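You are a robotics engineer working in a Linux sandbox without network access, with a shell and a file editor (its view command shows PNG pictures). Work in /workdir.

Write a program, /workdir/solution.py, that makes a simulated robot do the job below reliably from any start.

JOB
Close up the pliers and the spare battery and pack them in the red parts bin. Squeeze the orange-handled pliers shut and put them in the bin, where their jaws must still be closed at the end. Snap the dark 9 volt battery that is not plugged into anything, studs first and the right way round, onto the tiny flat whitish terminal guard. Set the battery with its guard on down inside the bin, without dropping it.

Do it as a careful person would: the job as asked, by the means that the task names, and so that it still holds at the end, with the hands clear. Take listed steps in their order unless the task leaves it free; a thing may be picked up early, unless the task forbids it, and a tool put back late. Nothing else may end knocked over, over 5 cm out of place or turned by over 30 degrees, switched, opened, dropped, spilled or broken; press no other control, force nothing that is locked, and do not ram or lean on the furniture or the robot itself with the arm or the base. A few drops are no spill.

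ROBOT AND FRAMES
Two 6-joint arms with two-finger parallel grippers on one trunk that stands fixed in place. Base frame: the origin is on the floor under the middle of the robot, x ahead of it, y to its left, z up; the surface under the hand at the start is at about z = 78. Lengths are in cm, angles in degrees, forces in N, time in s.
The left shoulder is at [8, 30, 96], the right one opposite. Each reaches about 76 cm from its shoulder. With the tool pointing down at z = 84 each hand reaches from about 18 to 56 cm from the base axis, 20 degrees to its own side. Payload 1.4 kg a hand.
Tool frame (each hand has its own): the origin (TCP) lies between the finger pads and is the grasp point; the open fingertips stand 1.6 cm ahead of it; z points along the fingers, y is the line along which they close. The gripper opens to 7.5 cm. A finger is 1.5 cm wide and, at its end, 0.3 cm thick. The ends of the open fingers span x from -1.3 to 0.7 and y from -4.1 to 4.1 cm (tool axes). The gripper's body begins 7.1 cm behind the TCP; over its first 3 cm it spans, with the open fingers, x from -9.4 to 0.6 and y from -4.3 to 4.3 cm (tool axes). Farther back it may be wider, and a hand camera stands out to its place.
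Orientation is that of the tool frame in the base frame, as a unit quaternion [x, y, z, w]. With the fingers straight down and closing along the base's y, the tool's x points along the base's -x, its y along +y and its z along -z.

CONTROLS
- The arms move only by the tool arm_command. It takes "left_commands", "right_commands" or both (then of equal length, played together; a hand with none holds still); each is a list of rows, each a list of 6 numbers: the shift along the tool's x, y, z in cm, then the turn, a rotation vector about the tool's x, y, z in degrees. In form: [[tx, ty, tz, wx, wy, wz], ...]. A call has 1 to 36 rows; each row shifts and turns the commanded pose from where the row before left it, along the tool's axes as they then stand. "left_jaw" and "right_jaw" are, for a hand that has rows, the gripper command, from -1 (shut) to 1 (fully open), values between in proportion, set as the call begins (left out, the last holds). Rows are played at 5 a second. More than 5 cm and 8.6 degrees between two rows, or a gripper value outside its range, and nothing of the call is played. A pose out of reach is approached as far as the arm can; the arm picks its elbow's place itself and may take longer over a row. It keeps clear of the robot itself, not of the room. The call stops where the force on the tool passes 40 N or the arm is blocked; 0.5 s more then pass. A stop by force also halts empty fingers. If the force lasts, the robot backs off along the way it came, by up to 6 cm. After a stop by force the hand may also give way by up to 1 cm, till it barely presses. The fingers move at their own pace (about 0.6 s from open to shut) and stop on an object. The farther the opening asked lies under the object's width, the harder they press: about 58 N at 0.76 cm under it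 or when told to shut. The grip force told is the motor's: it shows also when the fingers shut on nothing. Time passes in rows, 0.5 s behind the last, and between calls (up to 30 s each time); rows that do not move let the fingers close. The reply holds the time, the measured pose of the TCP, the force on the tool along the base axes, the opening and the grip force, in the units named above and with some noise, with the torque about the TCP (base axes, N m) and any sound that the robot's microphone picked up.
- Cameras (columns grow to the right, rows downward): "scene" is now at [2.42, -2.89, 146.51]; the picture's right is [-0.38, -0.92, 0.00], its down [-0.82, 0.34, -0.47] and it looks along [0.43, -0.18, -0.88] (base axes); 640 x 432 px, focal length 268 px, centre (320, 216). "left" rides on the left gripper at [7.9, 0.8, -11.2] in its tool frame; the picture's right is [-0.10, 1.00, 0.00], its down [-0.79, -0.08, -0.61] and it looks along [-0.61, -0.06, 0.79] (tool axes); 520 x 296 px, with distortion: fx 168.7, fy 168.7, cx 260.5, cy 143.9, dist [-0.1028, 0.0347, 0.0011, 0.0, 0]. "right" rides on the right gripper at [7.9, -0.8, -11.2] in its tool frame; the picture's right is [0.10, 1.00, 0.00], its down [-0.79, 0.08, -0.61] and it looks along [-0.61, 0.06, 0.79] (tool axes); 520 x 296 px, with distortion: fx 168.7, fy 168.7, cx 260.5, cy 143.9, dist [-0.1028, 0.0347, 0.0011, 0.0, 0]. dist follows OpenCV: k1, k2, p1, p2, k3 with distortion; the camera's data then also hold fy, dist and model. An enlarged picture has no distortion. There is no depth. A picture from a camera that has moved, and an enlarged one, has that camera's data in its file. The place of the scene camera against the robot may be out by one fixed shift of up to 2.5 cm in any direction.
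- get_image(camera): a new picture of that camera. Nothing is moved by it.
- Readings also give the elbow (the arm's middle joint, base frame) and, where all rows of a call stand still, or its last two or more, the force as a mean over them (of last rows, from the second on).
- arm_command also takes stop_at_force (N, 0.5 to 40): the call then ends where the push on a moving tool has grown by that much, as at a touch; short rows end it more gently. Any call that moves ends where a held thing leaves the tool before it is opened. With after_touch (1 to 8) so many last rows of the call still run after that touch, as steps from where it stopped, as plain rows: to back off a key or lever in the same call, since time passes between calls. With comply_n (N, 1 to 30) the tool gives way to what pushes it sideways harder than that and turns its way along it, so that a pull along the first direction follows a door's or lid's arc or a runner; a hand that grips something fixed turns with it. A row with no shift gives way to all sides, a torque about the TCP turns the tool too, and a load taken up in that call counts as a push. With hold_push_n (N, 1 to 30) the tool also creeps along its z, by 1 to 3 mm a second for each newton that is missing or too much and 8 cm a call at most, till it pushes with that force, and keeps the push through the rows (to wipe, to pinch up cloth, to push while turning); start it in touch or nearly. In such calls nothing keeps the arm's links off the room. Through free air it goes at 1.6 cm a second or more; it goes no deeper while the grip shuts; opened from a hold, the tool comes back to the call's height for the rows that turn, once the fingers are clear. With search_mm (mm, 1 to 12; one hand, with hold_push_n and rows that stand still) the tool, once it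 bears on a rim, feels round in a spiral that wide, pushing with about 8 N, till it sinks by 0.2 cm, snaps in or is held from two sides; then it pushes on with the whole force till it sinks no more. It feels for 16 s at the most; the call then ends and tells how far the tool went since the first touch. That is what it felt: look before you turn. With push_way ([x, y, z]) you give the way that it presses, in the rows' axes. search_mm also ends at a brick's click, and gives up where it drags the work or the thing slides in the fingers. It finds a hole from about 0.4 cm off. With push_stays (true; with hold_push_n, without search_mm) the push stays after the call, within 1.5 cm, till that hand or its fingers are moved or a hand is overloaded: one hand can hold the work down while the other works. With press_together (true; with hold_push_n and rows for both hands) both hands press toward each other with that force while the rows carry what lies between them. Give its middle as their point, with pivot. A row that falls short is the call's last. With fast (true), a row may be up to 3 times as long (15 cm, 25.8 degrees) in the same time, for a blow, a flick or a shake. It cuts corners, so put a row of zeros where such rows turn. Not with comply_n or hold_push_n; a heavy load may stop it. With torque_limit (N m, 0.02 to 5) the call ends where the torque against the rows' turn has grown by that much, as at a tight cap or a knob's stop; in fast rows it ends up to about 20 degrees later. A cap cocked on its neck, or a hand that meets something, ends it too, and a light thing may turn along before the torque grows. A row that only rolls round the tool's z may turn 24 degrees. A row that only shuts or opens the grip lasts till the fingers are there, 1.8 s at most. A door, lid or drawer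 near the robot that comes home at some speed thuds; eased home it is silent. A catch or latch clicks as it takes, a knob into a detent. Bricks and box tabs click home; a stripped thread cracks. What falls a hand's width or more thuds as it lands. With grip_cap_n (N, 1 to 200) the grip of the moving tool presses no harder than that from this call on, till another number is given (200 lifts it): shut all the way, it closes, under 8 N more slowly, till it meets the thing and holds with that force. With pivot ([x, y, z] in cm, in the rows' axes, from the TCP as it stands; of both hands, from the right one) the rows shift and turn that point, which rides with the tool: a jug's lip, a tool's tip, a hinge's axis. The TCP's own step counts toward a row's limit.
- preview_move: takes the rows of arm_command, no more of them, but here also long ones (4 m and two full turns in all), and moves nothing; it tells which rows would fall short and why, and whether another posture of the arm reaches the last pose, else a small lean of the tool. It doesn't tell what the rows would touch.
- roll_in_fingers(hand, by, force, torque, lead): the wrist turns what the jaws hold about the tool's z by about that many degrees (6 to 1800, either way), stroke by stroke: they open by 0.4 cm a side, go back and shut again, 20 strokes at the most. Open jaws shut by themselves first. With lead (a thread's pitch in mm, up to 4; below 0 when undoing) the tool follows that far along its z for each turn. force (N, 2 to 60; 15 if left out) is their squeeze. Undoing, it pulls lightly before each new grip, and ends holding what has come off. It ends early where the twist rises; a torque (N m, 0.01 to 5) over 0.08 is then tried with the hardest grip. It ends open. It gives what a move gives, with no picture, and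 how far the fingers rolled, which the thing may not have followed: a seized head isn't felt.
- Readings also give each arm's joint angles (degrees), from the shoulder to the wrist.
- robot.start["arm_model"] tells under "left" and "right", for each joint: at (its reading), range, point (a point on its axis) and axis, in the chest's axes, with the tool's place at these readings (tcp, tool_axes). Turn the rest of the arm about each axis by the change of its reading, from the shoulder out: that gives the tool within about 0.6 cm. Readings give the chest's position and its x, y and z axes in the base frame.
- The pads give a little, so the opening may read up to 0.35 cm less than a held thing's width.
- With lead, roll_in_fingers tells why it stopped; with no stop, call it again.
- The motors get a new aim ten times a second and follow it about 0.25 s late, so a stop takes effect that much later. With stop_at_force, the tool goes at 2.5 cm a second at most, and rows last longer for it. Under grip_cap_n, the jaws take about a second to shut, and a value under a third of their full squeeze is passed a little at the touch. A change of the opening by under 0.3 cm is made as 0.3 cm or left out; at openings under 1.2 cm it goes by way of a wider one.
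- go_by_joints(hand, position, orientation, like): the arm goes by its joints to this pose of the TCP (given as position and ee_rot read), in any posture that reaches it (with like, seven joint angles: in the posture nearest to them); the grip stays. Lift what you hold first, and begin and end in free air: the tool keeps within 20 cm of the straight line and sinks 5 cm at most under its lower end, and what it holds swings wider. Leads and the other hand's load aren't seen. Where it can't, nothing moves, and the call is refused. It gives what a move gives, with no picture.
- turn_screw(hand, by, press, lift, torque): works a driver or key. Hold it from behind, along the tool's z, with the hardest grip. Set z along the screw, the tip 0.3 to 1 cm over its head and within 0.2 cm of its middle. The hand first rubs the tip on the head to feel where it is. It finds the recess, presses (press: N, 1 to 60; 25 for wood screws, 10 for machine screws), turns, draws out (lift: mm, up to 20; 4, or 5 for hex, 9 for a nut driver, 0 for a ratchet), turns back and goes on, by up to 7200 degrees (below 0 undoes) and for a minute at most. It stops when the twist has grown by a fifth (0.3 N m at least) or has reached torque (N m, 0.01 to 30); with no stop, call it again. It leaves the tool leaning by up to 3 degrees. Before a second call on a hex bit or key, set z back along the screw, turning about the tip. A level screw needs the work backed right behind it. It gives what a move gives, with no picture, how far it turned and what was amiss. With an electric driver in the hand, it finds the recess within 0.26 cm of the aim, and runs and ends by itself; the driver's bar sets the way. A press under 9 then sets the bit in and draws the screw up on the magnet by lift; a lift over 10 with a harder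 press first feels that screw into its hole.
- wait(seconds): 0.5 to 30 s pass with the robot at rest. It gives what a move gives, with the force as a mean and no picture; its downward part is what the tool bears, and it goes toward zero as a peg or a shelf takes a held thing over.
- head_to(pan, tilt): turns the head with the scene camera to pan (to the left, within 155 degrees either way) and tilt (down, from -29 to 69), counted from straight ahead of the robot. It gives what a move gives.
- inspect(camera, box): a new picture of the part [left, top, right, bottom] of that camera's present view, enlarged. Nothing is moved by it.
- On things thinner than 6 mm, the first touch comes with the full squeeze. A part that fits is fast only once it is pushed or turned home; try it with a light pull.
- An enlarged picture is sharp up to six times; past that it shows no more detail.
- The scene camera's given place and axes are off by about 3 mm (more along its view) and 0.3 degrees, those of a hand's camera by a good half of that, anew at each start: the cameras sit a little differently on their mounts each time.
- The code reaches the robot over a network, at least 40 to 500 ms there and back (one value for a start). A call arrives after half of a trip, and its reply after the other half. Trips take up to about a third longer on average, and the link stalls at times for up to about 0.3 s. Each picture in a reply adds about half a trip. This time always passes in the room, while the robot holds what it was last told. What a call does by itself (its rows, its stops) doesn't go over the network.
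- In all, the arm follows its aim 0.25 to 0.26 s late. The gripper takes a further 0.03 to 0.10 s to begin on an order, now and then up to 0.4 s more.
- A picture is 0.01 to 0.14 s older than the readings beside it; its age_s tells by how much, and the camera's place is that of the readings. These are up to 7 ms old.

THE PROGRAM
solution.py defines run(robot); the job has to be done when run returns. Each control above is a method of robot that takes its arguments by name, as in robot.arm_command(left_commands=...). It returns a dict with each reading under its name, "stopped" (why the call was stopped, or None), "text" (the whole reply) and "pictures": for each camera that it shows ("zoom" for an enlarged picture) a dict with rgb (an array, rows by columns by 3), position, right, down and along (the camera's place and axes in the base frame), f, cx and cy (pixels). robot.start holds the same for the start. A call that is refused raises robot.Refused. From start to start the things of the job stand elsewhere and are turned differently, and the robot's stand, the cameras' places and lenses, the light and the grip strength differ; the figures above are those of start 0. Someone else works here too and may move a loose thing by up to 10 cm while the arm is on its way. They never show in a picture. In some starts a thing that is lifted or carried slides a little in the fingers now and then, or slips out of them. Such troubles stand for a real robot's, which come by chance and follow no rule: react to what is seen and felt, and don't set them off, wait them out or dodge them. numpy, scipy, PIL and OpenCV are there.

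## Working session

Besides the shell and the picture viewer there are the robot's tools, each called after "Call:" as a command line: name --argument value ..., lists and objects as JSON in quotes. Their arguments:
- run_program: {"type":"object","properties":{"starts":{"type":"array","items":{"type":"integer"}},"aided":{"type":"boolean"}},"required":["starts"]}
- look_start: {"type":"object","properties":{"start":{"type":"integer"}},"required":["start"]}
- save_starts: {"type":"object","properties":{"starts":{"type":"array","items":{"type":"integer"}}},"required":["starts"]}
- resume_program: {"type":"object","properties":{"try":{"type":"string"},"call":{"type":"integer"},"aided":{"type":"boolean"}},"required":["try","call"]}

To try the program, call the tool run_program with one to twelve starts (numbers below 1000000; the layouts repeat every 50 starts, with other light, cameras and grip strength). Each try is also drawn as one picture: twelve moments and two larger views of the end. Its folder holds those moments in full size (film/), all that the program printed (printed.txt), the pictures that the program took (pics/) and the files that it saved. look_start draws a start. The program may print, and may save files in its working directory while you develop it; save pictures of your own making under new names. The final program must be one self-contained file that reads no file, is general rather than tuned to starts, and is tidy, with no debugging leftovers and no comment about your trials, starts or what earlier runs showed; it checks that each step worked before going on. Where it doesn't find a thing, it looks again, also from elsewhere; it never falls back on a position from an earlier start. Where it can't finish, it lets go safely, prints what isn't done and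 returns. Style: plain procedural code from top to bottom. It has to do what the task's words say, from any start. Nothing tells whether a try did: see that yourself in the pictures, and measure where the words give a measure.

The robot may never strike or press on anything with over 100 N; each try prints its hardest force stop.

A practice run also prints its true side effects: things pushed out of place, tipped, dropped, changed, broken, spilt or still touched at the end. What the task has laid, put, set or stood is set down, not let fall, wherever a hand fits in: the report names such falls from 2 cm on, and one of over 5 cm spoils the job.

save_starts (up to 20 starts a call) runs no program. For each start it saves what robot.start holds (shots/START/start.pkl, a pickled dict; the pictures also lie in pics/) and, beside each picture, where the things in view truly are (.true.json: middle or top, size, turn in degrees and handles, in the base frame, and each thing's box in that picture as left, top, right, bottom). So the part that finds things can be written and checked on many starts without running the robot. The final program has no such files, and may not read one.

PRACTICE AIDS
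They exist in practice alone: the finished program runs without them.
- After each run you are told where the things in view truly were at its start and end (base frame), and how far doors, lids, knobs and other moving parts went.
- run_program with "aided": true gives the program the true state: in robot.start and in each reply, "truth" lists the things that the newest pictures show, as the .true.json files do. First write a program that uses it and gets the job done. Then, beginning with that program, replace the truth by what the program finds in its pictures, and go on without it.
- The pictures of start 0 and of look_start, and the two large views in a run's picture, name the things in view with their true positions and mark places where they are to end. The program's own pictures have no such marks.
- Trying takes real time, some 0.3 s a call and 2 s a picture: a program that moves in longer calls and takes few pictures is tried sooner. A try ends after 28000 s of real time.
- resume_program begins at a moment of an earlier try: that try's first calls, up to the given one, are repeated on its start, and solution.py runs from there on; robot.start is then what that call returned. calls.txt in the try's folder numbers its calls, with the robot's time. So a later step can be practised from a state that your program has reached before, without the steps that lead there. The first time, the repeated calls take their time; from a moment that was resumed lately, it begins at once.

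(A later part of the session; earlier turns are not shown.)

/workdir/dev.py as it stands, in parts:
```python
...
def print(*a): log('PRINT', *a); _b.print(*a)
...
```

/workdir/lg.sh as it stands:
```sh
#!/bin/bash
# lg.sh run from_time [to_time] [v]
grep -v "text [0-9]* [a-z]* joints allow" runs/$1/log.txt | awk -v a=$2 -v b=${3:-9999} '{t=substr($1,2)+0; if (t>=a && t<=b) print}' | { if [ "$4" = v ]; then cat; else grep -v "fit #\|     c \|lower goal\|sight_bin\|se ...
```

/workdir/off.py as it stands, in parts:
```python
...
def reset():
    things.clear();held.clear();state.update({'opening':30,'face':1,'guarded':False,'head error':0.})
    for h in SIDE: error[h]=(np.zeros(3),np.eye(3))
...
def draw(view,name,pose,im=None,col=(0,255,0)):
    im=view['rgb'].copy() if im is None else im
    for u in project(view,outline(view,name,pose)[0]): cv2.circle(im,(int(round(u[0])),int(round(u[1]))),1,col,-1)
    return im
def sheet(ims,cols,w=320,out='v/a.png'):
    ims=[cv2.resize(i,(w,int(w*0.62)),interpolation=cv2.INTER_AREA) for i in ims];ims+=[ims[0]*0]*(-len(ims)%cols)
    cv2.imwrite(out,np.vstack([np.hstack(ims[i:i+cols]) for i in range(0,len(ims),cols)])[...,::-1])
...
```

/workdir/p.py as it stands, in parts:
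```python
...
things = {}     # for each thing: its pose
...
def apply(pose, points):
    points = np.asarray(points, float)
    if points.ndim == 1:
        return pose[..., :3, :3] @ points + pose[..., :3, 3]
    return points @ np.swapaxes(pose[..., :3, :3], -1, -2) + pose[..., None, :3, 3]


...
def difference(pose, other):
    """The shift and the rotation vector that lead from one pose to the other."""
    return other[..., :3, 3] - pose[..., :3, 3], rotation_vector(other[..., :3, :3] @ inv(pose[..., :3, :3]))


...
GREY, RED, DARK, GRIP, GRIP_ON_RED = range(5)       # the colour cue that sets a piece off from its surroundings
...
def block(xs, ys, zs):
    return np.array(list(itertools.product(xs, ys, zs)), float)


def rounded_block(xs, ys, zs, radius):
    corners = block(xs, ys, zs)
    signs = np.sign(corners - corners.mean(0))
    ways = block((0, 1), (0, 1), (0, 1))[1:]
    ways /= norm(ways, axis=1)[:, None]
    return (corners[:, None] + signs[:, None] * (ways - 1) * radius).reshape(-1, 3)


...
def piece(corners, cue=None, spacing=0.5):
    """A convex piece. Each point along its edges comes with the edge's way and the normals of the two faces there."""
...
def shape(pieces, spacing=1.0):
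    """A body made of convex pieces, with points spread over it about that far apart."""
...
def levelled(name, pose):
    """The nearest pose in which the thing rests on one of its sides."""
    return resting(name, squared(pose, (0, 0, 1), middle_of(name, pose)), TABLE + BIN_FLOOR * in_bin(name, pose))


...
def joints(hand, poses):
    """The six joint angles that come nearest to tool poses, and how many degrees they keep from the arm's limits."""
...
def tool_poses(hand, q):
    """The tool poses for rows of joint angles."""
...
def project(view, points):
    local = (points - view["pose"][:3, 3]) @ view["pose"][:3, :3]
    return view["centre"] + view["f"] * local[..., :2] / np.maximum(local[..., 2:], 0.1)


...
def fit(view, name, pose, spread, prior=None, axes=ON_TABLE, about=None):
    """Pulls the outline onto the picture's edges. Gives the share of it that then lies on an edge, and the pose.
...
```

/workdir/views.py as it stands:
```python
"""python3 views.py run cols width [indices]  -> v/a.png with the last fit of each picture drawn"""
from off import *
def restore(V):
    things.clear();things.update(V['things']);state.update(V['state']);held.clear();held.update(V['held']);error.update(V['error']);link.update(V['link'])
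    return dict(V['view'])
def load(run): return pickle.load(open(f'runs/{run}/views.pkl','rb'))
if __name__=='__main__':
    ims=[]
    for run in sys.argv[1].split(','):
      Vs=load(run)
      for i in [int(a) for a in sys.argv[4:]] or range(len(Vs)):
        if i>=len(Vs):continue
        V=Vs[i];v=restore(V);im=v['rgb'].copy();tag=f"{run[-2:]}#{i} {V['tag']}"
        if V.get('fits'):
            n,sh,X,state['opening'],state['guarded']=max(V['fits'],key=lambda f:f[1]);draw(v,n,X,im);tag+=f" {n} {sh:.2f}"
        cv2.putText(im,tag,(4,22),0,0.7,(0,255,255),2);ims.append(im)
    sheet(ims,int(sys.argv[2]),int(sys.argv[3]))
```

View /workdir/v/a.png

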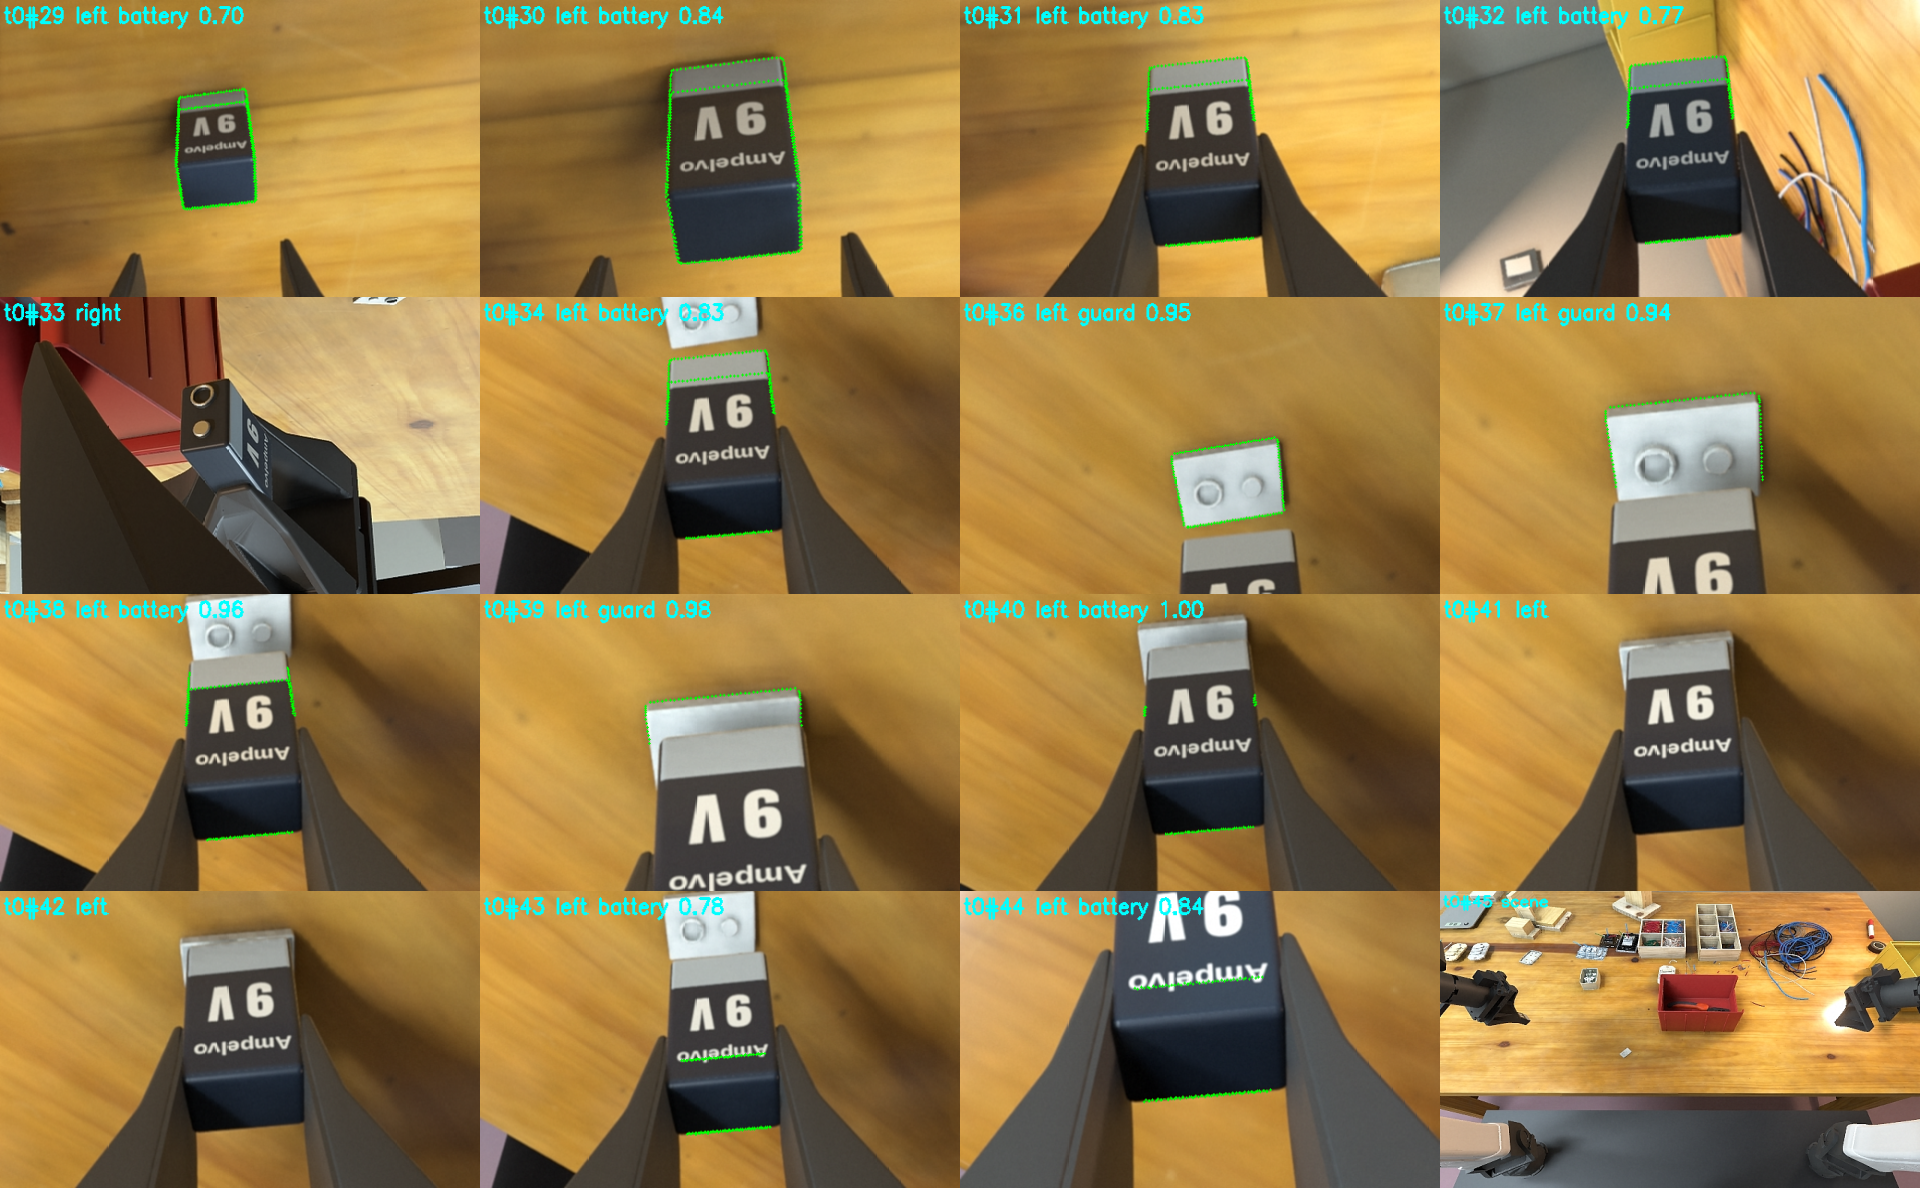

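```bash
cd /workdir && W=190 ./lg.sh 016_start7 140 | grep -v "^\[[0-9]*\] route"; echo; ./lg.sh 016_start7 140 v 2>/dev/null | head -0;  W=120 ./lg.sh 016_start7 0 999 v | awk '/press goal/{p=1} p&&n++<24'; echo;  W=190 ./lg.sh 016_start1 140 | grep -v "^\[[0-9]*\] route"
```

```text
[140] look -> left battery [51.64 19.32 78. ] y-89.9 t0.0 err [-1.1 -0.62 -0.05] [ 1.68 0.45 -1.05] TRUE [53.0, 20.0, 80.3] y-90.0 t0
[144] look -> left battery [51.78 19.41 78. ] y-89.9 t0.0 err [-1.1 -0.63 -0.06] [ 1.77 0.51 -1.05] TRUE [53.0, 20.0, 80.3] y-90.0 t0
[152] lower -> left height 0.06 off [0.04 0. 0.06] [0.05 0.11 0.08] F [-0.1, -0.7, 2.3]
[157] check_grip -> slid 0.09 gap 2.53 in tool [1.28 0.09 4.47] now [51.85 19.48 82.09] y-89.9 t0.5 TRUE [53.0, 20.0, 84.3] y-90.0 t0
[157] choose -> battery left width 2.53 grip z [ 0.01 0.34 -0.94] goal [42.31 9.86 78.6 ] y-62.7 t0.0 final True
[167] check_grip -> slid 0.11 gap 2.53 in tool [1.34 0.01 4.52] now [ 37.83 -20.05 96.44] y-114.1 t67.6 TRUE [40.4, -17.9, 96.6] y-117.0 t67
[167] choose -> battery left width 2.53 grip z [ 0.01 0.34 -0.94] goal [42.31 9.86 78.6 ] y-62.7 t0.0 final True
[174] check_grip -> slid 0.14 gap 2.53 in tool [1.3 0.12 4.46] now [42.27 10. 82.87] y-62.6 t0.7 TRUE [43.5, 10.7, 85.2] y-63.0 t1
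[174] look -> left guard [42.29 9.89 78. ] y-62.7 t0.0 err [-1.4 -0.8 -0.16] [ 1.84 -0.11 -1.42] TRUE [44.0, 10.8, 78.3] y-63.0 t0
[177] look -> left guard [42.34 9.92 78. ] y-62.8 t0.0 err [-1.4 -0.8 -0.09] [ 1.84 -0.11 -1.42] TRUE [44.0, 10.8, 78.3] y-63.0 t0
[177] check_grip -> slid 0.02 gap 2.53 in tool [1.32 0.13 4.46] now [42.34 9.84 80.64] y-62.7 t0.3 TRUE [43.9, 10.7, 83.0] y-62.0 t1
[178] look -> left guard [42.36 9.95 78. ] y-62.1 t0.0 err [-1.4 -0.8 -0.04] [ 1.85 -0.11 -1.42] TRUE [44.0, 10.8, 78.3] y-63.0 t0
[178] check_grip -> slid 0.04 gap 2.53 in tool [1.31 0.14 4.48] now [42.22 9.91 79.47] y-62.6 t0.3 TRUE [43.9, 10.8, 81.8] y-62.0 t1
[184] lower -> left height -0.05 off [ 0.12 -0.05 0.01] [-0.2 -0.37 -0.01] F [-2.6, 2.4, 1.6]
[184] press goal [42.21 9.73 83.26]
[213] check_grip -> slid 0.56 gap 2.53 in tool [0.92 0.02 4.4 ] now [42.27 10.27 82.73] y-63.2 t7.3 TRUE [43.5, 11.1, 84.8] y-62.0 t2
[213] choose -> battery left width 2.53 grip z [-0.03 0.19 -0.98] goal [33. 9. 78.4] y150.0 t0.0 final False
[226] check_grip -> slid 0.34 gap 2.53 in tool [ 0.65 -0.04 4.38] now [32.81 8.73 82.65] y149.7 t5.1 TRUE [34.5, 9.8, 84.6] y151.0 t11
[239] lower -> left height -0.21 off [-0.04 0.08 -0.19] [0.22 0.19 0.16] F [-5.8, 3.2, 4.1]
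[246] PRINT Trouble: the battery is not where it was.
[252] find -> bin [53.51 -7.87 78. ] y0.2 t0.0 open 0 head -0.11 TRUE [55.0, -7.0, 84.2] y0.0 t0
[252] find -> battery None open 0 head -0.11 TRUE [33.5, 7.8, 78.9] y151.0 t90
[252] find -> battery [63.49 59.05 82.65] y-163.8 t180.0 open 0 head -0.11 TRUE [33.5, 7.8, 78.9] y151.0 t90
[252] PRINT Trouble: no hand has room to move the battery.
[252] PRINT Not done: the battery is not packed.
[252] END calls 268 real 461 cpu 28 {'head_to': (1, np.float64(1.15)), 'get_image': (1, np.float64(0.71)), 'arm_command': (204, np.float64(1.83)), 'inspect': (53, np.float64(0.83)), 'wait': 
[252] truth bin [55.0, -7.0, 84.2] y0.0 t0
[252] truth battery [33.5, 7.8, 78.9] y151.0 t90
[252] truth guard [42.1, 11.7, 78.3] y-63.0 t0
[252] truth pliers [58.0, -7.1, 79.3] y-89.0 t0 pivot [56.8, -11.4, 79.3] open -0.0

[184] press goal [42.21 9.73 83.26]
[185] c [42.33 9.66 83.26] r [-0.2 -0.37 -0.01] F [1.0, -1.0, 3.3] gap 2.53 strain [-0.75 0.43 -0.91] el 93.7
[186] c [42.32 9.68 83.24] r [-0.33 -0.4 0.08] F [-0.6, 0.6, 2.6] gap 2.53 strain [-0.86 0.49 -1.18] el 93.9
[187] c [42.31 9.68 83.22] r [-0.22 -0.37 0.1 ] F [-3.5, 1.6, 3.8] gap 2.53 strain [-0.98 0.54 -1.46] el 93.9
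[188] c [42.31 9.67 83.22] r [-0.22 -0.37 0.1 ] F [1.2, -1.2, 5.2] gap 2.53 strain [-1.09 0.61 -1.75] el 93.9
[188] c [42.28 9.72 83.16] r [-0.22 -0.37 0.1 ] F [-0.1, -1.3, 8.3] gap 2.53 strain [-1.17 0.62 -1.98] el 93.9
[189] c [42.28 9.69 83.14] r [-0.1 -0.23 -0.09] F [-4.3, 2.3, 7.9] gap 2.53 strain [-1.26 0.67 -2.25] el 93.5
[190] c [42.29 9.7 83.13] r [-0.1 -0.23 -0.09] F [-2.1, 0.4, 9.5] gap 2.53 strain [-1.35 0.71 -2.53] el 93.5
[191] c [42.3 9.71 83.11] r [-0.1 -0.23 -0.09] F [-2.2, 0.2, 10.6] gap 2.53 strain [-1.45 0.74 -2.8 ] el 93.6
[192] c [42.3 9.7 83.09] r [-0.12 -0.12 -0.09] F [-0.5, -0.6, 12.6] gap 2.53 strain [-1.56 0.78 -3.07] el 93.6
[192] c [42.3 9.69 83.08] r [-0.1 -0.23 -0.09] F [1.7, -1.2, 15.0] gap 2.53 strain [-1.66 0.82 -3.35] el 93.7
[193] c [42.28 9.67 83.07] r [-0.07 -0.34 -0.1 ] F [1.4, -0.6, 14.7] gap 2.53 strain [-1.75 0.89 -3.62] el 93.8
[194] c [42.27 9.66 83.04] r [-0.11 -0.23 0.02] F [-1.8, 0.2, 14.5] gap 2.53 strain [-1.83 0.97 -3.88] el 93.8
[195] c [42.29 9.69 83.02] r [-0.11 -0.23 0.02] F [-2.8, 1.3, 16.2] gap 2.53 strain [-1.93 1.02 -4.15] el 93.8
[196] c [42.3 9.68 83.02] r [-0.11 -0.23 0.02] F [-1.2, -0.5, 17.6] gap 2.53 strain [-2.04 1.08 -4.44] el 93.8
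[196] c [42.3 9.67 82.99] r [-0.03 -0.1 0.04] F [-4.2, 1.4, 18.8] gap 2.53 strain [-2.15 1.15 -4.69] el 93.6
[197] c [42.29 9.68 82.99] r [-0.11 -0.23 0.02] F [0.0, -0.3, 19.9] gap 2.53 strain [-2.25 1.2 -4.97] el 93.7
[198] c [42.28 9.69 82.98] r [-0. -0.21 0.03] F [-3.9, 0.6, 20.7] gap 2.53 strain [-2.35 1.26 -5.24] el 93.7
[199] c [42.28 9.68 82.97] r [-0. -0.21 0.03] F [-0.6, -0.5, 22.4] gap 2.53 strain [-2.44 1.31 -5.52] el 93.8
[200] c [42.26 9.69 82.94] r [-0.1 -0.23 -0.09] F [-5.2, 1.2, 22.8] gap 2.53 strain [-2.52 1.36 -5.77] el 94.0
[200] c [42.27 9.7 82.97] r [-0.1 -0.23 -0.09] F [-6.4, 0.7, 21.4] gap 2.53 strain [-2.51 1.37 -5.29] el 93.9
[201] c [42.27 9.69 83. ] r [-0.1 -0.23 -0.09] F [-2.4, 1.4, 18.8] gap 2.53 strain [-2.52 1.4 -4.83] el 93.9
[202] c [42.27 9.71 83.03] r [-0.1 -0.23 -0.09] F [-2.6, -0.7, 17.0] gap 2.53 strain [-2.52 1.4 -4.38] el 93.9
[203] c [42.29 9.71 83.04] r [ 0.18 0.09 -0.05] F [-3.1, 0.7, 13.6] gap 2.53 strain [-2.55 1.41 -3.9 ] el 93.2

[146] lower -> left height 0.38 off [-0.28 0.04 0.61] [ 0.23 0.39 -0.13] F [8.2, -6.5, -3.3]
[153] look -> left pliers [53.46 -9.29 78.4 ] y-77.7 t0.0 err [-1.81 0.14 -1.16] [ 1.72 1.47 -0.65] TRUE [55.4, -4.2, 79.3] y-77.0 t0 pivot [55.1, -8.6, 79.3] open -0.0
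[153] choose -> battery left width 1.7 grip z [-0.34 0. -0.94] goal [39.6 15.56 78.6 ] y106.1 t0.0 final True
[170] look -> left battery [51.13 19.38 78. ] y-90.0 t0.0 err [-1.96 -0.66 -0.17] [ 1.73 1.59 -1.18] TRUE [53.0, 20.0, 80.3] y-90.0 t0
[173] look -> left battery [51.17 19.22 78. ] y-89.4 t0.0 err [-1.96 -0.66 -0.45] [ 1.73 1.6 -1.18] TRUE [53.0, 20.0, 80.3] y-90.0 t0
[180] lower -> left height 0.02 off [-0.12 0.03 0.02] [ 0.05 0.25 -0.15] F [-10.9, 3.0, -0.4]
[186] check_grip -> slid 0.14 gap 1.62 in tool [1.31 0.07 4.57] now [51.12 19.14 82.06] y-88.7 t0.3 TRUE [53.0, 19.9, 84.4] y-89.0 t1
[186] choose -> battery left width 1.62 grip z [-0.34 0.01 -0.94] goal [39.6 15.56 78.6 ] y106.1 t0.0 final True
[197] check_grip -> slid 0.19 gap 1.62 in tool [ 1.39 -0.02 4.57] now [ 37.92 -18.04 96.21] y151.8 t66.7 TRUE [41.6, -15.2, 96.3] y152.0 t66
[197] choose -> battery left width 1.62 grip z [-0.32 0. -0.95] goal [39.6 15.56 78.6 ] y106.1 t0.0 final True
[205] check_grip -> slid 0.32 gap 1.62 in tool [ 1.36 -0.17 4.72] now [39.55 15.62 82.53] y106.6 t1.6 TRUE [41.5, 16.8, 84.9] y106.0 t0
[205] look -> left guard [39.55 15.76 78. ] y106.5 t0.0 err [-2.08 -0.01 -0.77] [ 0.61 1.75 -0.87] TRUE [41.7, 16.2, 78.3] y106.0 t0
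[209] look -> left guard [39.52 15.56 78. ] y106.5 t0.0 err [-2.08 -0.01 -0.73] [ 0.61 1.74 -0.87] TRUE [41.7, 16.2, 78.3] y106.0 t0
[209] check_grip -> slid 0.18 gap 1.62 in tool [ 1.37 -0.05 4.61] now [39.53 15.87 80.4 ] y106.8 t0.2 TRUE [41.7, 16.6, 83.0] y106.0 t0
[213] look -> left guard [39.53 15.62 78. ] y106.6 t0.0 err [-2.08 -0.01 -0.67] [ 0.61 1.72 -0.87] TRUE [41.7, 16.2, 78.3] y106.0 t0
[213] check_grip -> slid 0.06 gap 1.62 in tool [ 1.31 -0.04 4.6 ] now [39.39 15.53 79.32] y106.5 t0.5 TRUE [41.5, 16.3, 81.8] y106.0 t0
[221] lower -> left height -0.32 off [-0.05 0.03 -0.27] [-0.1 -0.07 -0.01] F [-4.4, 1.5, 3.3]
[221] press goal [39.48 15.94 83.37]
[250] check_grip -> slid 1.05 gap 1.62 in tool [ 0.54 -0.18 4.83] now [39.35 15.13 82.47] y105.9 t14.2 TRUE [41.4, 16.7, 84.9] y106.0 t1
[250] choose -> battery left width 1.62 grip z [-0.09 -0.04 -1. ] goal [30. 9. 78.4] y60.0 t0.0 final False
[258] check_grip -> slid 0.19 gap 1.62 in tool [ 0.53 -0.26 4.69] now [29.88 8.96 82.47] y60.1 t0.9 TRUE [32.6, 10.2, 85.0] y60.0 t16
[273] lower -> left height -0.53 off [ 0.01 -0. -0.48] [ 0.07 -0.02 -0. ] F [-1.4, 0.9, 5.5]
[280] PRINT Trouble: the battery is not where it was.
[286] PRINT Not done: the battery is not packed.
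[286] END calls 276 real 493 cpu 23 {'head_to': (1, np.float64(1.05)), 'get_image': (1, np.float64(0.75)), 'arm_command': (218, np.float64(1.89)), 'inspect': (47, np.float64(0.86)), 'wait': 
[286] truth bin [52.6, -3.9, 84.2] y180.0 t0
[286] truth battery [33.2, 10.8, 80.3] y60.0 t0
[286] truth guard [41.3, 16.4, 78.3] y107.0 t0
[286] truth pliers [55.4, -4.2, 79.3] y-77.0 t0 pivot [55.1, -8.6, 79.3] open -0.0
```

```bash
cd /workdir && cat > t15.py <<'EOF'
from views import *
ims=[]
for run in sys.argv[1].split(','):
  for i,V in enumerate(load(run)):
    if V['held'].get('name')=='battery' and V['tag'] not in ('scene',V['held']['hand']):
        v=restore(V);im=v['rgb'].copy();draw(v,'battery',things['battery'],im)
        u=project(v,apply(things['battery'],(0.635,0,0)));cv2.circle(im,tuple(u.astype(int)),6,(255,0,0),2)
        cv2.putText(im,f"{run} #{i}",(4,22),0,0.7,(0,255,255),2);ims.append(im)
sheet(ims,3,520)
EOF
python3 t15.py 016_start0,016_start1,016_start7,016_start12,016_start22; ls runs/011_start8 runs/010_start12 runs/009_start9; grep -n -i "snap" runs/0{09,10,11}*/printed.txt | cut -c1-250 | head
```

```text
runs/009_start9:
calls.txt
data.pkl
film
film.png
log.txt
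pics
printed.txt
solution.py

runs/010_start12:
calls.txt
data.pkl
film
film.png
log.txt
pics
printed.txt
solution.py

runs/011_start8:
calls.txt
data.pkl
film
film.png
log.txt
pics
printed.txt
solution.py
```

View /workdir/v/a.png

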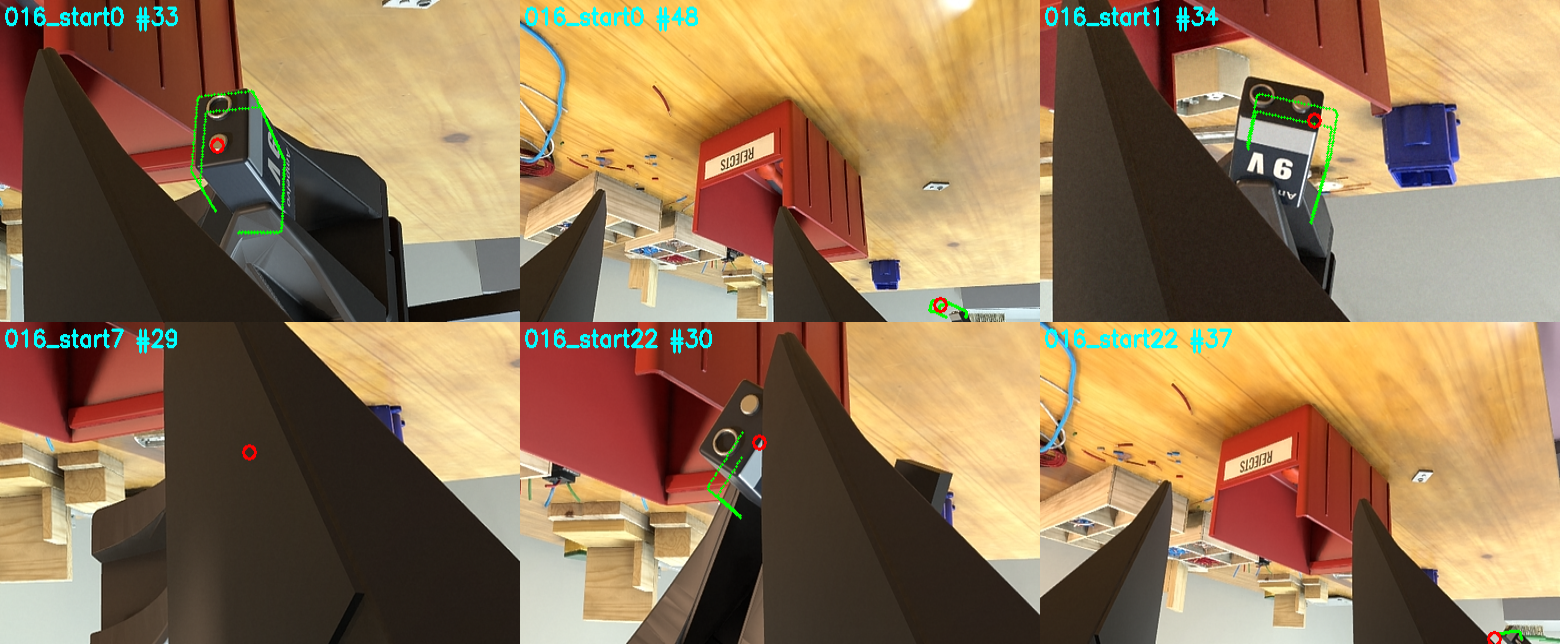

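```bash
cd /workdir && grep -l -i "snap" runs/*/log.txt; for r in 007_start9 008_start9 009_start9 010_start12 011_start8; do echo == $r; grep -n -i -B12 -A3 "snap" runs/$r/log.txt | cut -c1-220 | head -36; done
```

```text
runs/010_start12/log.txt
== 007_start9
== 008_start9
== 009_start9
== 010_start12
39-right_ee_rot: [0.001, 1.0, 0.004, 0.0]
40-right_contact_force: [0.5, -0.6, 0.6]
41-right_mean force: [0.09, -0.13, -0.01]
42-right_moment: [0.0, -0.01, 0.01]
43-right_finger_gap: 7.5
44-right_gripper_force: 0.1
45-right_joint angles: [-0.2, 26.7, 0.0, 93.4, 59.9, 89.6, -0.2]
46-right_elbow: [19.91, -30.1, 119.61]
47-left joints allow a turn about the tool's z of: [110.0, -130.0]
48-chest position: [-0.03, 0.0, 96.0]
49-chest axes: [[1.0, 0.0, 0.0004], [0.0, 1.0, -0.0001], [-0.0004, 0.0001, 1.0]]
50-head pan, tilt: [10.0, 56.9]
51:heard: snap
52-[38.84  2.3  82.2 ] gap 2.54 gf 49.9 F [-0.5, 0.6, 3.2] M [-0.15, 0.04, 0.0] t 32.9 None {'centre': [39.3, 3.3, 80.8], 'yaw': -141.0, 'tilt': 1, 'foot_top_z': [78.4, 83.1]} {'centre': [39.4, 3.3, 78.3], 'yaw': -142.0,
== 011_start8grep: runs/007_start9/log.txt: No such file or directory
grep: runs/008_start9/log.txt: No such file or directory
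```

```bash
cd /workdir && sed -n 1,24p runs/010_start12/log.txt | cut -c1-260; sed -n 52,70p runs/010_start12/log.txt | cut -c1-260; echo; tail -42 runs/010_start12/solution.py | cut -c1-200; echo; tail -22 runs/009_start9/log.txt | cut -c1-260
```

```text
left to [51.  20.  87.3] err [-0.37  0.3   0.12] [-0.06  0.51 -0.25] F [-2.4, 0.9, -0.2] None t 3.9
left to [53.  20.  81.8] err [ 0.18 -0.31  0.23] [-0.25 -0.54  0.06] F [-6.9, 1.9, 1.3] None t 5.5
left to [53.  20.  81.8] err [ 0.19 -0.12  0.17] [-0.16 -0.41  0.2 ] F [-3.8, 0.0, 1.1] None t 6.5
left to [53.  20.  81.8] err [ 0.04  0.11 -0.04] [ 0.22 -0.07  0.05] F [-7.9, 1.5, 0.6] None t 7.5
[53.06 20.04 81.62] gap 2.6 gf 53.9 F [-0.4, 0.3, 1.1] M [-0.01, 0.0, -0.04] t 9.7 None {'centre': [53.1, 20.4, 80.4], 'yaw': -88.0, 'tilt': 3, 'foot_top_z': [78.0, 82.8]}
left to [53.  20.  86.3] err [-0.55  0.18 -1.35] [ 0.61  1.93 -0.1 ] F [0.4, -0.2, -3.2] None t 10.8
left to [36.8  5.4 86. ] err [0.55 0.21 0.21] [ 0.16 -0.75  0.49] F [-0.9, 0.2, -1.0] None t 13.5
left to [36.8  5.4 86. ] err [0.01 0.1  0.05] [ 0.11 -0.25  0.03] F [4.6, -2.2, -0.2] None t 14.6
[36.81  5.5  86.05] gap 2.58 gf 53.2 F [4.6, -2.2, -0.2] M [0.04, 0.04, 0.03] t 14.6 None {'centre': [37.2, 6.6, 84.6], 'yaw': -140.0, 'tilt': 2, 'foot_top_z': [82.2, 86.9]}
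left to [36.41  4.3  84.45] err [ 0.2  -0.33  1.  ] [-1.28 -1.01 -0.58] F [0.6, 2.8, 1.8] None t 16.2
{'centre': [37.1, 5.1, 84.0], 'yaw': -141.0, 'tilt': 2, 'foot_top_z': [81.6, 86.4]} {'centre': [36.8, 5.4, 78.3], 'yaw': -140.0, 'tilt': 0, 'foot_top_z': [78.0, 78.6]}
left to [36.31  4.27 84.45] err [-0.16 -0.03 -0.16] [ 0.23  0.65 -0.09] F [0.2, 1.0, 1.6] None t 17.1
{'centre': [36.6, 5.4, 82.9], 'yaw': -140.0, 'tilt': 1, 'foot_top_z': [80.5, 85.2]} {'centre': [36.8, 5.4, 78.3], 'yaw': -140.0, 'tilt': 0, 'foot_top_z': [78.0, 78.6]}
left to [36.35  4.24 84.39] err [-0.22  0.07 -0.24] [ 0.12  0.19 -0.12] F [-2.0, 1.5, 0.1] None t 18.1
{'centre': [36.6, 5.4, 82.7], 'yaw': -140.0, 'tilt': 1, 'foot_top_z': [80.4, 85.1]} {'centre': [36.8, 5.4, 78.3], 'yaw': -140.0, 'tilt': 0, 'foot_top_z': [78.0, 78.6]}
left to [36.33  4.31 84.45] err [-0.04  0.06 -0.2 ] [-0.03  0.05  0.25] F [-4.8, 2.6, -0.4] None t 19.0
{'centre': [36.6, 5.4, 82.8], 'yaw': -140.0, 'tilt': 1, 'foot_top_z': [80.4, 85.2]} {'centre': [36.8, 5.4, 78.3], 'yaw': -140.0, 'tilt': 0, 'foot_top_z': [78.0, 78.6]}
left to [36.39  4.47 82.85] err [ 0.21 -0.31  0.56] [-0.25 -0.53  0.01] F [-0.1, 0.1, 0.5] None t 20.6
{'centre': [37.0, 5.1, 82.0], 'yaw': -141.0, 'tilt': 1, 'foot_top_z': [79.6, 84.3]} {'centre': [36.8, 5.4, 78.3], 'yaw': -140.0, 'tilt': 0, 'foot_top_z': [78.0, 78.6]}
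left to [36.4   4.46 82.81] err [-0.11  0.04 -0.07] [ 0.4   0.24 -0.56] F [0.7, -0.8, 1.3] None t 21.6
{'centre': [36.6, 5.5, 81.3], 'yaw': -140.0, 'tilt': 2, 'foot_top_z': [78.9, 83.7]} {'centre': [36.8, 5.4, 78.3], 'yaw': -140.0, 'tilt': 0, 'foot_top_z': [78.0, 78.6]}
left to [36.49  4.4  82.84] err [-0.28  0.17 -0.37] [0.11 0.22 0.03] F [-2.3, 1.6, 1.1] None t 22.5
{'centre': [36.6, 5.5, 81.1], 'yaw': -140.0, 'tilt': 2, 'foot_top_z': [78.7, 83.4]} {'centre': [36.8, 5.4, 78.3], 'yaw': -140.0, 'tilt': 0, 'foot_top_z': [78.0, 78.6]}
left to [36.41  4.47 82.77] err [ 0.1  -0.07  0.02] [-0.17 -0.29  0.13] F [-4.6, 2.7, -0.1] None t 23.4
[38.84  2.3  82.2 ] gap 2.54 gf 49.9 F [-0.5, 0.6, 3.2] M [-0.15, 0.04, 0.0] t 32.9 None {'centre': [39.3, 3.3, 80.8], 'yaw': -141.0, 'tilt': 1, 'foot_top_z': [78.4, 83.1]} {'centre': [39.4, 3.3, 78.3], 'yaw': -142.0, 'tilt': 1, 'foot_top_z': [78.0, 78.6]}

    t=S['T'][n];return {k:t[k] for k in ('centre','yaw','tilt','now','foot_top_z') if k in t}
def st(h): return f"{pose(h)[0]} gap {S[h+'_finger_gap']} gf {S[h+'_gripper_force']} F {S[h+'_contact_force']} M {S[h+'_moment']} t {S['clock']} {S['stopped']}"
def shift(robot,h,d,n=1,**kw):
    R=pose(h)[1]
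    return note(robot.arm_command(**{h+'_commands':[[float(v) for v in R.T@np.array(d)/n]+[0,0,0]]*n},**kw))
def Rz(a): return Rot.from_euler('z',a,degrees=True).as_matrix()
def run(robot):
    note(robot.start)
    T=S['T'];D={}
    note(robot.head_to(pan=10,tilt=57))
    sc=img(robot,'scene');h='left'
    cl=img(robot,h)
    def grab(n,p,hh=25,scene=False):
        P,R=pose(h);c=dict(cl);c['position']=P+R@[7.9,.8,-11.25];c['right']=R@[-.1,1,0];c['down']=R@[-.79,-.08,-.61];c['along']=R@[-.61,-.06,.79]
        D[n]=(zoom(robot,h,c,p,hh),pickle.loads(pickle.dumps(S)))
        if scene:D[n+'s']=(zoom(robot,'scene',sc,p,36),pickle.loads(pickle.dumps(S)))
    b=np.array(T[BAT]['centre']);g=np.array(T[GUARD]['centre'])
    R=down(0,-25)
    move(robot,h,b+[-2,0,7],R,tries=1,jaw=0.6)
    grab('b0',b,35)
    move(robot,h,b+[0,0,1.5],R,tries=3)
    grab('b1',b,30)
    shift(robot,h,[0,0,0],4,left_jaw=-1);print(st(h),tr(BAT))
    move(robot,h,b+[0,0,6],R,tries=1)
    grab('b2',pose(h)[0]-[0,0,1.5],30)
    dy=(T[GUARD]['yaw']-T[BAT]['yaw']+180)%360-180
    R=Rz(dy)@R
    move(robot,h,[g[0],g[1],86],R,tries=2);print(st(h),tr(BAT))
    grab('g0',g+[0,0,3],45,True)
    for z in (83.0,81.4):
      for k in range(4):
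        p,R=pose(h)
        e=np.array([g[0],g[1],z])-T[BAT]['centre']
        move(robot,h,p+e,Rz((T[GUARD]['yaw']-T[BAT]['yaw']+180)%360-180)@R);print(tr(BAT),tr(GUARD))
      grab('g%d'%z,g+[0,0,2],30,True)
    r=shift(robot,h,[0,0,-1.5],10,stop_at_force=4);print('touch',st(h),tr(BAT),tr(GUARD))
    grab('t',g+[0,0,2],30,True)
    r=shift(robot,h,[0,0,0],15,hold_push_n=25,push_way=[float(v) for v in pose(h)[1].T@[0,0,-1]]);print('press',st(h),tr(BAT),tr(GUARD));print(r['text'])
    grab('p',g+[0,0,2],30,True)
    shift(robot,h,[0,0,4],4);print(st(h),tr(BAT),tr(GUARD))
    grab('l',pose(h)[0]-[0,0,2],30,True)
    pickle.dump(D,open('data.pkl','wb'))

left_ee_rot: [0.003, 1.0, 0.004, 0.001]
left_contact_force: [-0.4, -0.5, 0.8]
left_moment: [0.01, 0.0, 0.03]
left_finger_gap: 7.5
left_gripper_force: 0.1
[ 42.63 -23.19  79.59] gap 7.5 gf 0.2 F [0.6, 0.2, -0.2] M [-0.02, 0.02, 0.01] t 9.4 None
[ 42.75 -23.2   79.56] gap 2.13 gf 58.7 F [0.1, 0.4, -0.2] M [-0.01, 0.04, -0.02] t 11.7 None {'centre': [32.0, -21.5, 78.9], 'now': -0.0} {'centre': [34.6, -19.7, 78.9], 'yaw': -16.0, 'tilt': 0, 'foot_top_z': [78.0, 79.8]}
lift [ 42.42 -23.28  83.5 ] gap 2.1 gf 58.6 F [0.5, 0.2, -5.8] M [-0.01, -0.15, 0.02] t 14.1 None {'centre': [31.8, -21.4, 80.4], 'now': -0.0} {'centre': [34.4, -19.6, 80.8], 'yaw': -17.0, 'tilt': 13, 'foot_top_z': [77.6, 84.0]}
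lift [ 42.41 -23.29  83.52] gap 2.1 gf 59.1 F [0.2, -0.7, -3.6] M [0.01, -0.15, -0.03] t 17.8 None {'centre': [31.8, -21.4, 80.4], 'now': -0.0} {'centre': [34.4, -19.6, 80.8], 'yaw': -17.0, 'tilt': 13, 'foot_top_z': [77.6, 84.1]}
touch [ 42.95 -23.24  79.55] gap 2.07 gf 59.2 F [1.1, 0.2, 0.6] M [-0.09, 0.06, 0.03] t 22.6 stopped in row 15 (right hand): the force on the tool changed by as much as was asked; the commanded pose now lies on the row's line, as far along as the tool got {'ce
[ 42.9  -23.3   79.58] gap 7.5 gf 0.1 F [1.0, 0.2, 1.0] M [0.0, 0.04, 0.03] t 24.5 None {'centre': [32.0, -21.3, 78.9], 'now': 0.0} {'centre': [34.7, -19.5, 78.9], 'yaw': -18.0, 'tilt': 0, 'foot_top_z': [78.0, 79.8]}
[ 42.61 -23.34  82.85] gap 7.5 gf 0.0 F [-0.9, -1.0, -3.8] M [-0.06, -0.06, 0.05] t 25.8 None {'centre': [32.0, -21.3, 78.9], 'now': 0.0} {'centre': [34.7, -19.5, 78.9], 'yaw': -18.0, 'tilt': 0, 'foot_top_z': [78.0, 79.8]}
right to [ 34.5  -20.76  82.  ] err [0.26 0.08 0.37] [0.24 0.08 0.05] F [2.7, -0.4, -0.2] None t 27.1
right to [ 34.5  -20.76  82.  ] err [-0.04 -0.01 -0.02] [0.15 0.21 0.05] F [3.0, 0.6, -1.2] None t 28.0
right to [ 34.5  -20.76  82.  ] err [-0.02  0.02  0.03] [ 0.19 -0.26 -0.3 ] F [4.1, 0.2, -0.6] None t 28.9
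touch [ 34.82 -20.59  79.56] gap 7.5 gf 0.0 F [3.1, 1.0, 1.6] M [-0.07, 0.07, 0.03] t 32.6 stopped in row 10 (right hand): the force on the tool changed by as much as was asked; the commanded pose now lies on the row's line, as far along as the tool got {'cent
[ 34.76 -20.56  79.55] gap 6.51 gf 59.1 F [-0.1, 0.3, -0.4] M [0.16, -0.02, -0.03] t 34.8 None {'centre': [31.9, -21.4, 78.9], 'now': -0.0} {'centre': [34.6, -19.7, 78.9], 'yaw': -19.0, 'tilt': 0, 'foot_top_z': [78.0, 79.8]}
lift [ 34.41 -20.78  83.49] gap 6.51 gf 58.9 F [-4.1, -1.8, -4.5] M [0.05, -0.08, -0.03] t 36.3 None {'centre': [31.6, -21.5, 82.8], 'now': -0.0} {'centre': [34.3, -19.8, 82.7], 'yaw': -19.0, 'tilt': 1, 'foot_top_z': [81.6, 83.8]}
lift [ 34.43 -20.75  83.51] gap 6.51 gf 59.1 F [0.0, 0.6, -4.6] M [0.06, -0.06, 0.01] t 40.0 None {'centre': [31.6, -21.5, 82.8], 'now': -0.0} {'centre': [34.3, -19.8, 82.8], 'yaw': -19.0, 'tilt': 1, 'foot_top_z': [81.7, 83.8]}
touch [ 35.08 -20.55  79.62] gap 6.51 gf 59.0 F [-0.2, -0.6, -0.5] M [0.03, 0.11, -0.02] t 44.4 stopped in row 14 (right hand): the force on the tool changed by as much as was asked; the commanded pose now lies on the row's line, as far along as the tool got {
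[ 35.09 -20.55  79.62] gap 7.5 gf 0.1 F [1.0, 0.0, -0.2] M [-0.01, 0.0, 0.03] t 46.1 None {'centre': [32.2, -21.3, 78.9], 'now': 0.0} {'centre': [34.9, -19.6, 78.9], 'yaw': -19.0, 'tilt': 0, 'foot_top_z': [78.0, 79.8]}
[ 34.79 -20.64  85.1 ] gap 7.5 gf 0.0 F [0.2, 0.5, -1.6] M [0.03, -0.09, 0.01] t 47.4 None {'centre': [32.2, -21.3, 78.9], 'now': 0.0} {'centre': [34.9, -19.6, 78.9], 'yaw': -19.0, 'tilt': 0, 'foot_top_z': [78.0, 79.8]}
```

```bash
cd /workdir && cat > t16.py <<'EOF'
from off import *
np.set_printoptions(precision=2)
reset()
def jac(h,q):
    P=tool_poses(h,q+np.vstack([np.zeros(6),np.eye(6)*0.1]));s,a=difference(P[0],P[1:])
    return np.c_[s/100/np.radians(0.1),a/0.1].T
A=[];b=[]
for s in (7,0,13):
    data,B,model=pickle.load(open(f'runs/015_start{s}/data.pkl','rb'))
    for d in data:
        if d['tag']!='pose':continue
        qc=joints('right',d['cmd'])[0][0];qr=joints('right',d['read'])[0][0]
        M=np.linalg.inv(jac('right',qr).T)*np.radians(qr-qc)
        A.append(M[:3]);b+=d['F']
A=np.vstack(A);b=np.array(b);k,*_=np.linalg.lstsq(A,b,rcond=None);print(k,np.std(b),np.std(b-A@k))
EOF
python3 t16.py
cat > t17.py <<'EOF'
from views import *
import p
np.set_printoptions(precision=3)
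from scipy.optimize import minimize
# battery model calibration: mean edge offsets after fitting with the outer outline only
def model(w=1.3,d=0.85,z0=0.25,z1=4.65,r=0.1):
    return shape([piece(rounded_block((-w,w),(-d,d),(z0,z1),r),GREY,0.1),piece(block((-1,0.9),(-0.35,0.35),(0,0.3)))])
S=[]
for run in ('016_start0','016_start1','016_start7','016_start12','016_start14','016_start22'):
  for i,V in enumerate(load(run)):
    if V.get('fits') and V['fits'][0][0]=='battery' and V['tag']!='scene' and not V['held'] and not V['state']['guarded'] and V['fits'][-1][1]>0.55: S.append((run,i,V))
M=model();p.battery_shape=lambda g:M
for run,i,V in S:
    v=restore(V);X=V['fits'][-1][2]
    sh,X=fit(v,'battery',X,(1,1,1,3,3,5))
    eye=apply(inv(X),v['pose'][:3,3]);ax=abs(eye[:2]).argmax();sg=np.sign(eye[ax])
    zs=np.arange(0,2.2,0.01);pts=np.zeros((len(zs),5,3));pts[...,2]=zs[:,None];pts[...,ax]=sg*(1.3,0.85)[ax];pts[...,1-ax]=np.linspace(-.5,.5,5)
    g=cv2.remap(v['rgb'].mean(2,dtype='f4'),project(v,apply(X,pts.reshape(-1,3))).astype('f4').reshape(len(zs),5,2),None,cv2.INTER_LINEAR).mean(1)
    dg=np.gradient(cv2.GaussianBlur(g[:,None],(0,0),3)[:,0]);k=80+dg[80:].argmin()
    print(run,i,'share %.2f'%sh,'face',ax,'band',zs[k],'tilt',difference(levelled('battery',X),X)[1],'z',X[2,3].round(2),'dist',norm(eye).round(1))
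EOF
python3 t17.py
```

```text
[ 37.94 130.86  12.6    1.25   7.75   5.76] 3.9028717849150976 1.9730365064075328
016_start0 29 share 0.82 face 1 band 1.48 tilt [-0.824  1.288  0.   ] z 77.63 dist 21.4
016_start0 30 share 0.84 face 1 band 1.44 tilt [-0.645  0.229  0.   ] z 77.84 dist 20.3
016_start1 30 share 0.82 face 0 band 1.1 tilt [ 0.212 -0.698  0.   ] z 76.95 dist 21.7
016_start1 31 share 0.75 face 0 band 1.77 tilt [ 0.89  -0.416 -0.   ] z 78.21 dist 19.0
016_start7 25 share 0.86 face 1 band 1.46 tilt [-0.476  0.65  -0.   ] z 77.84 dist 20.2
016_start7 26 share 0.91 face 1 band 1.43 tilt [-0.466 -0.31  -0.   ] z 78.01 dist 19.6
016_start12 43 share 0.93 face 0 band 1.84 tilt [-1.491 -0.055 -0.   ] z 77.45 dist 22.3
016_start12 44 share 1.00 face 0 band 1.26 tilt [-1.429  0.178 -0.   ] z 78.09 dist 19.6
016_start14 44 share 0.90 face 1 band 1.47 tilt [-0.332  0.886  0.   ] z 77.85 dist 19.7
016_start14 45 share 0.90 face 1 band 1.43 tilt [-0.373 -0.387  0.   ] z 77.99 dist 19.5
016_start22 26 share 0.78 face 0 band 1.9100000000000001 tilt [-0.044  0.217 -0.   ] z 77.92 dist 22.2
016_start22 27 share 0.76 face 0 band 1.12 tilt [-0.189  0.139  0.   ] z 77.73 dist 21.3
```

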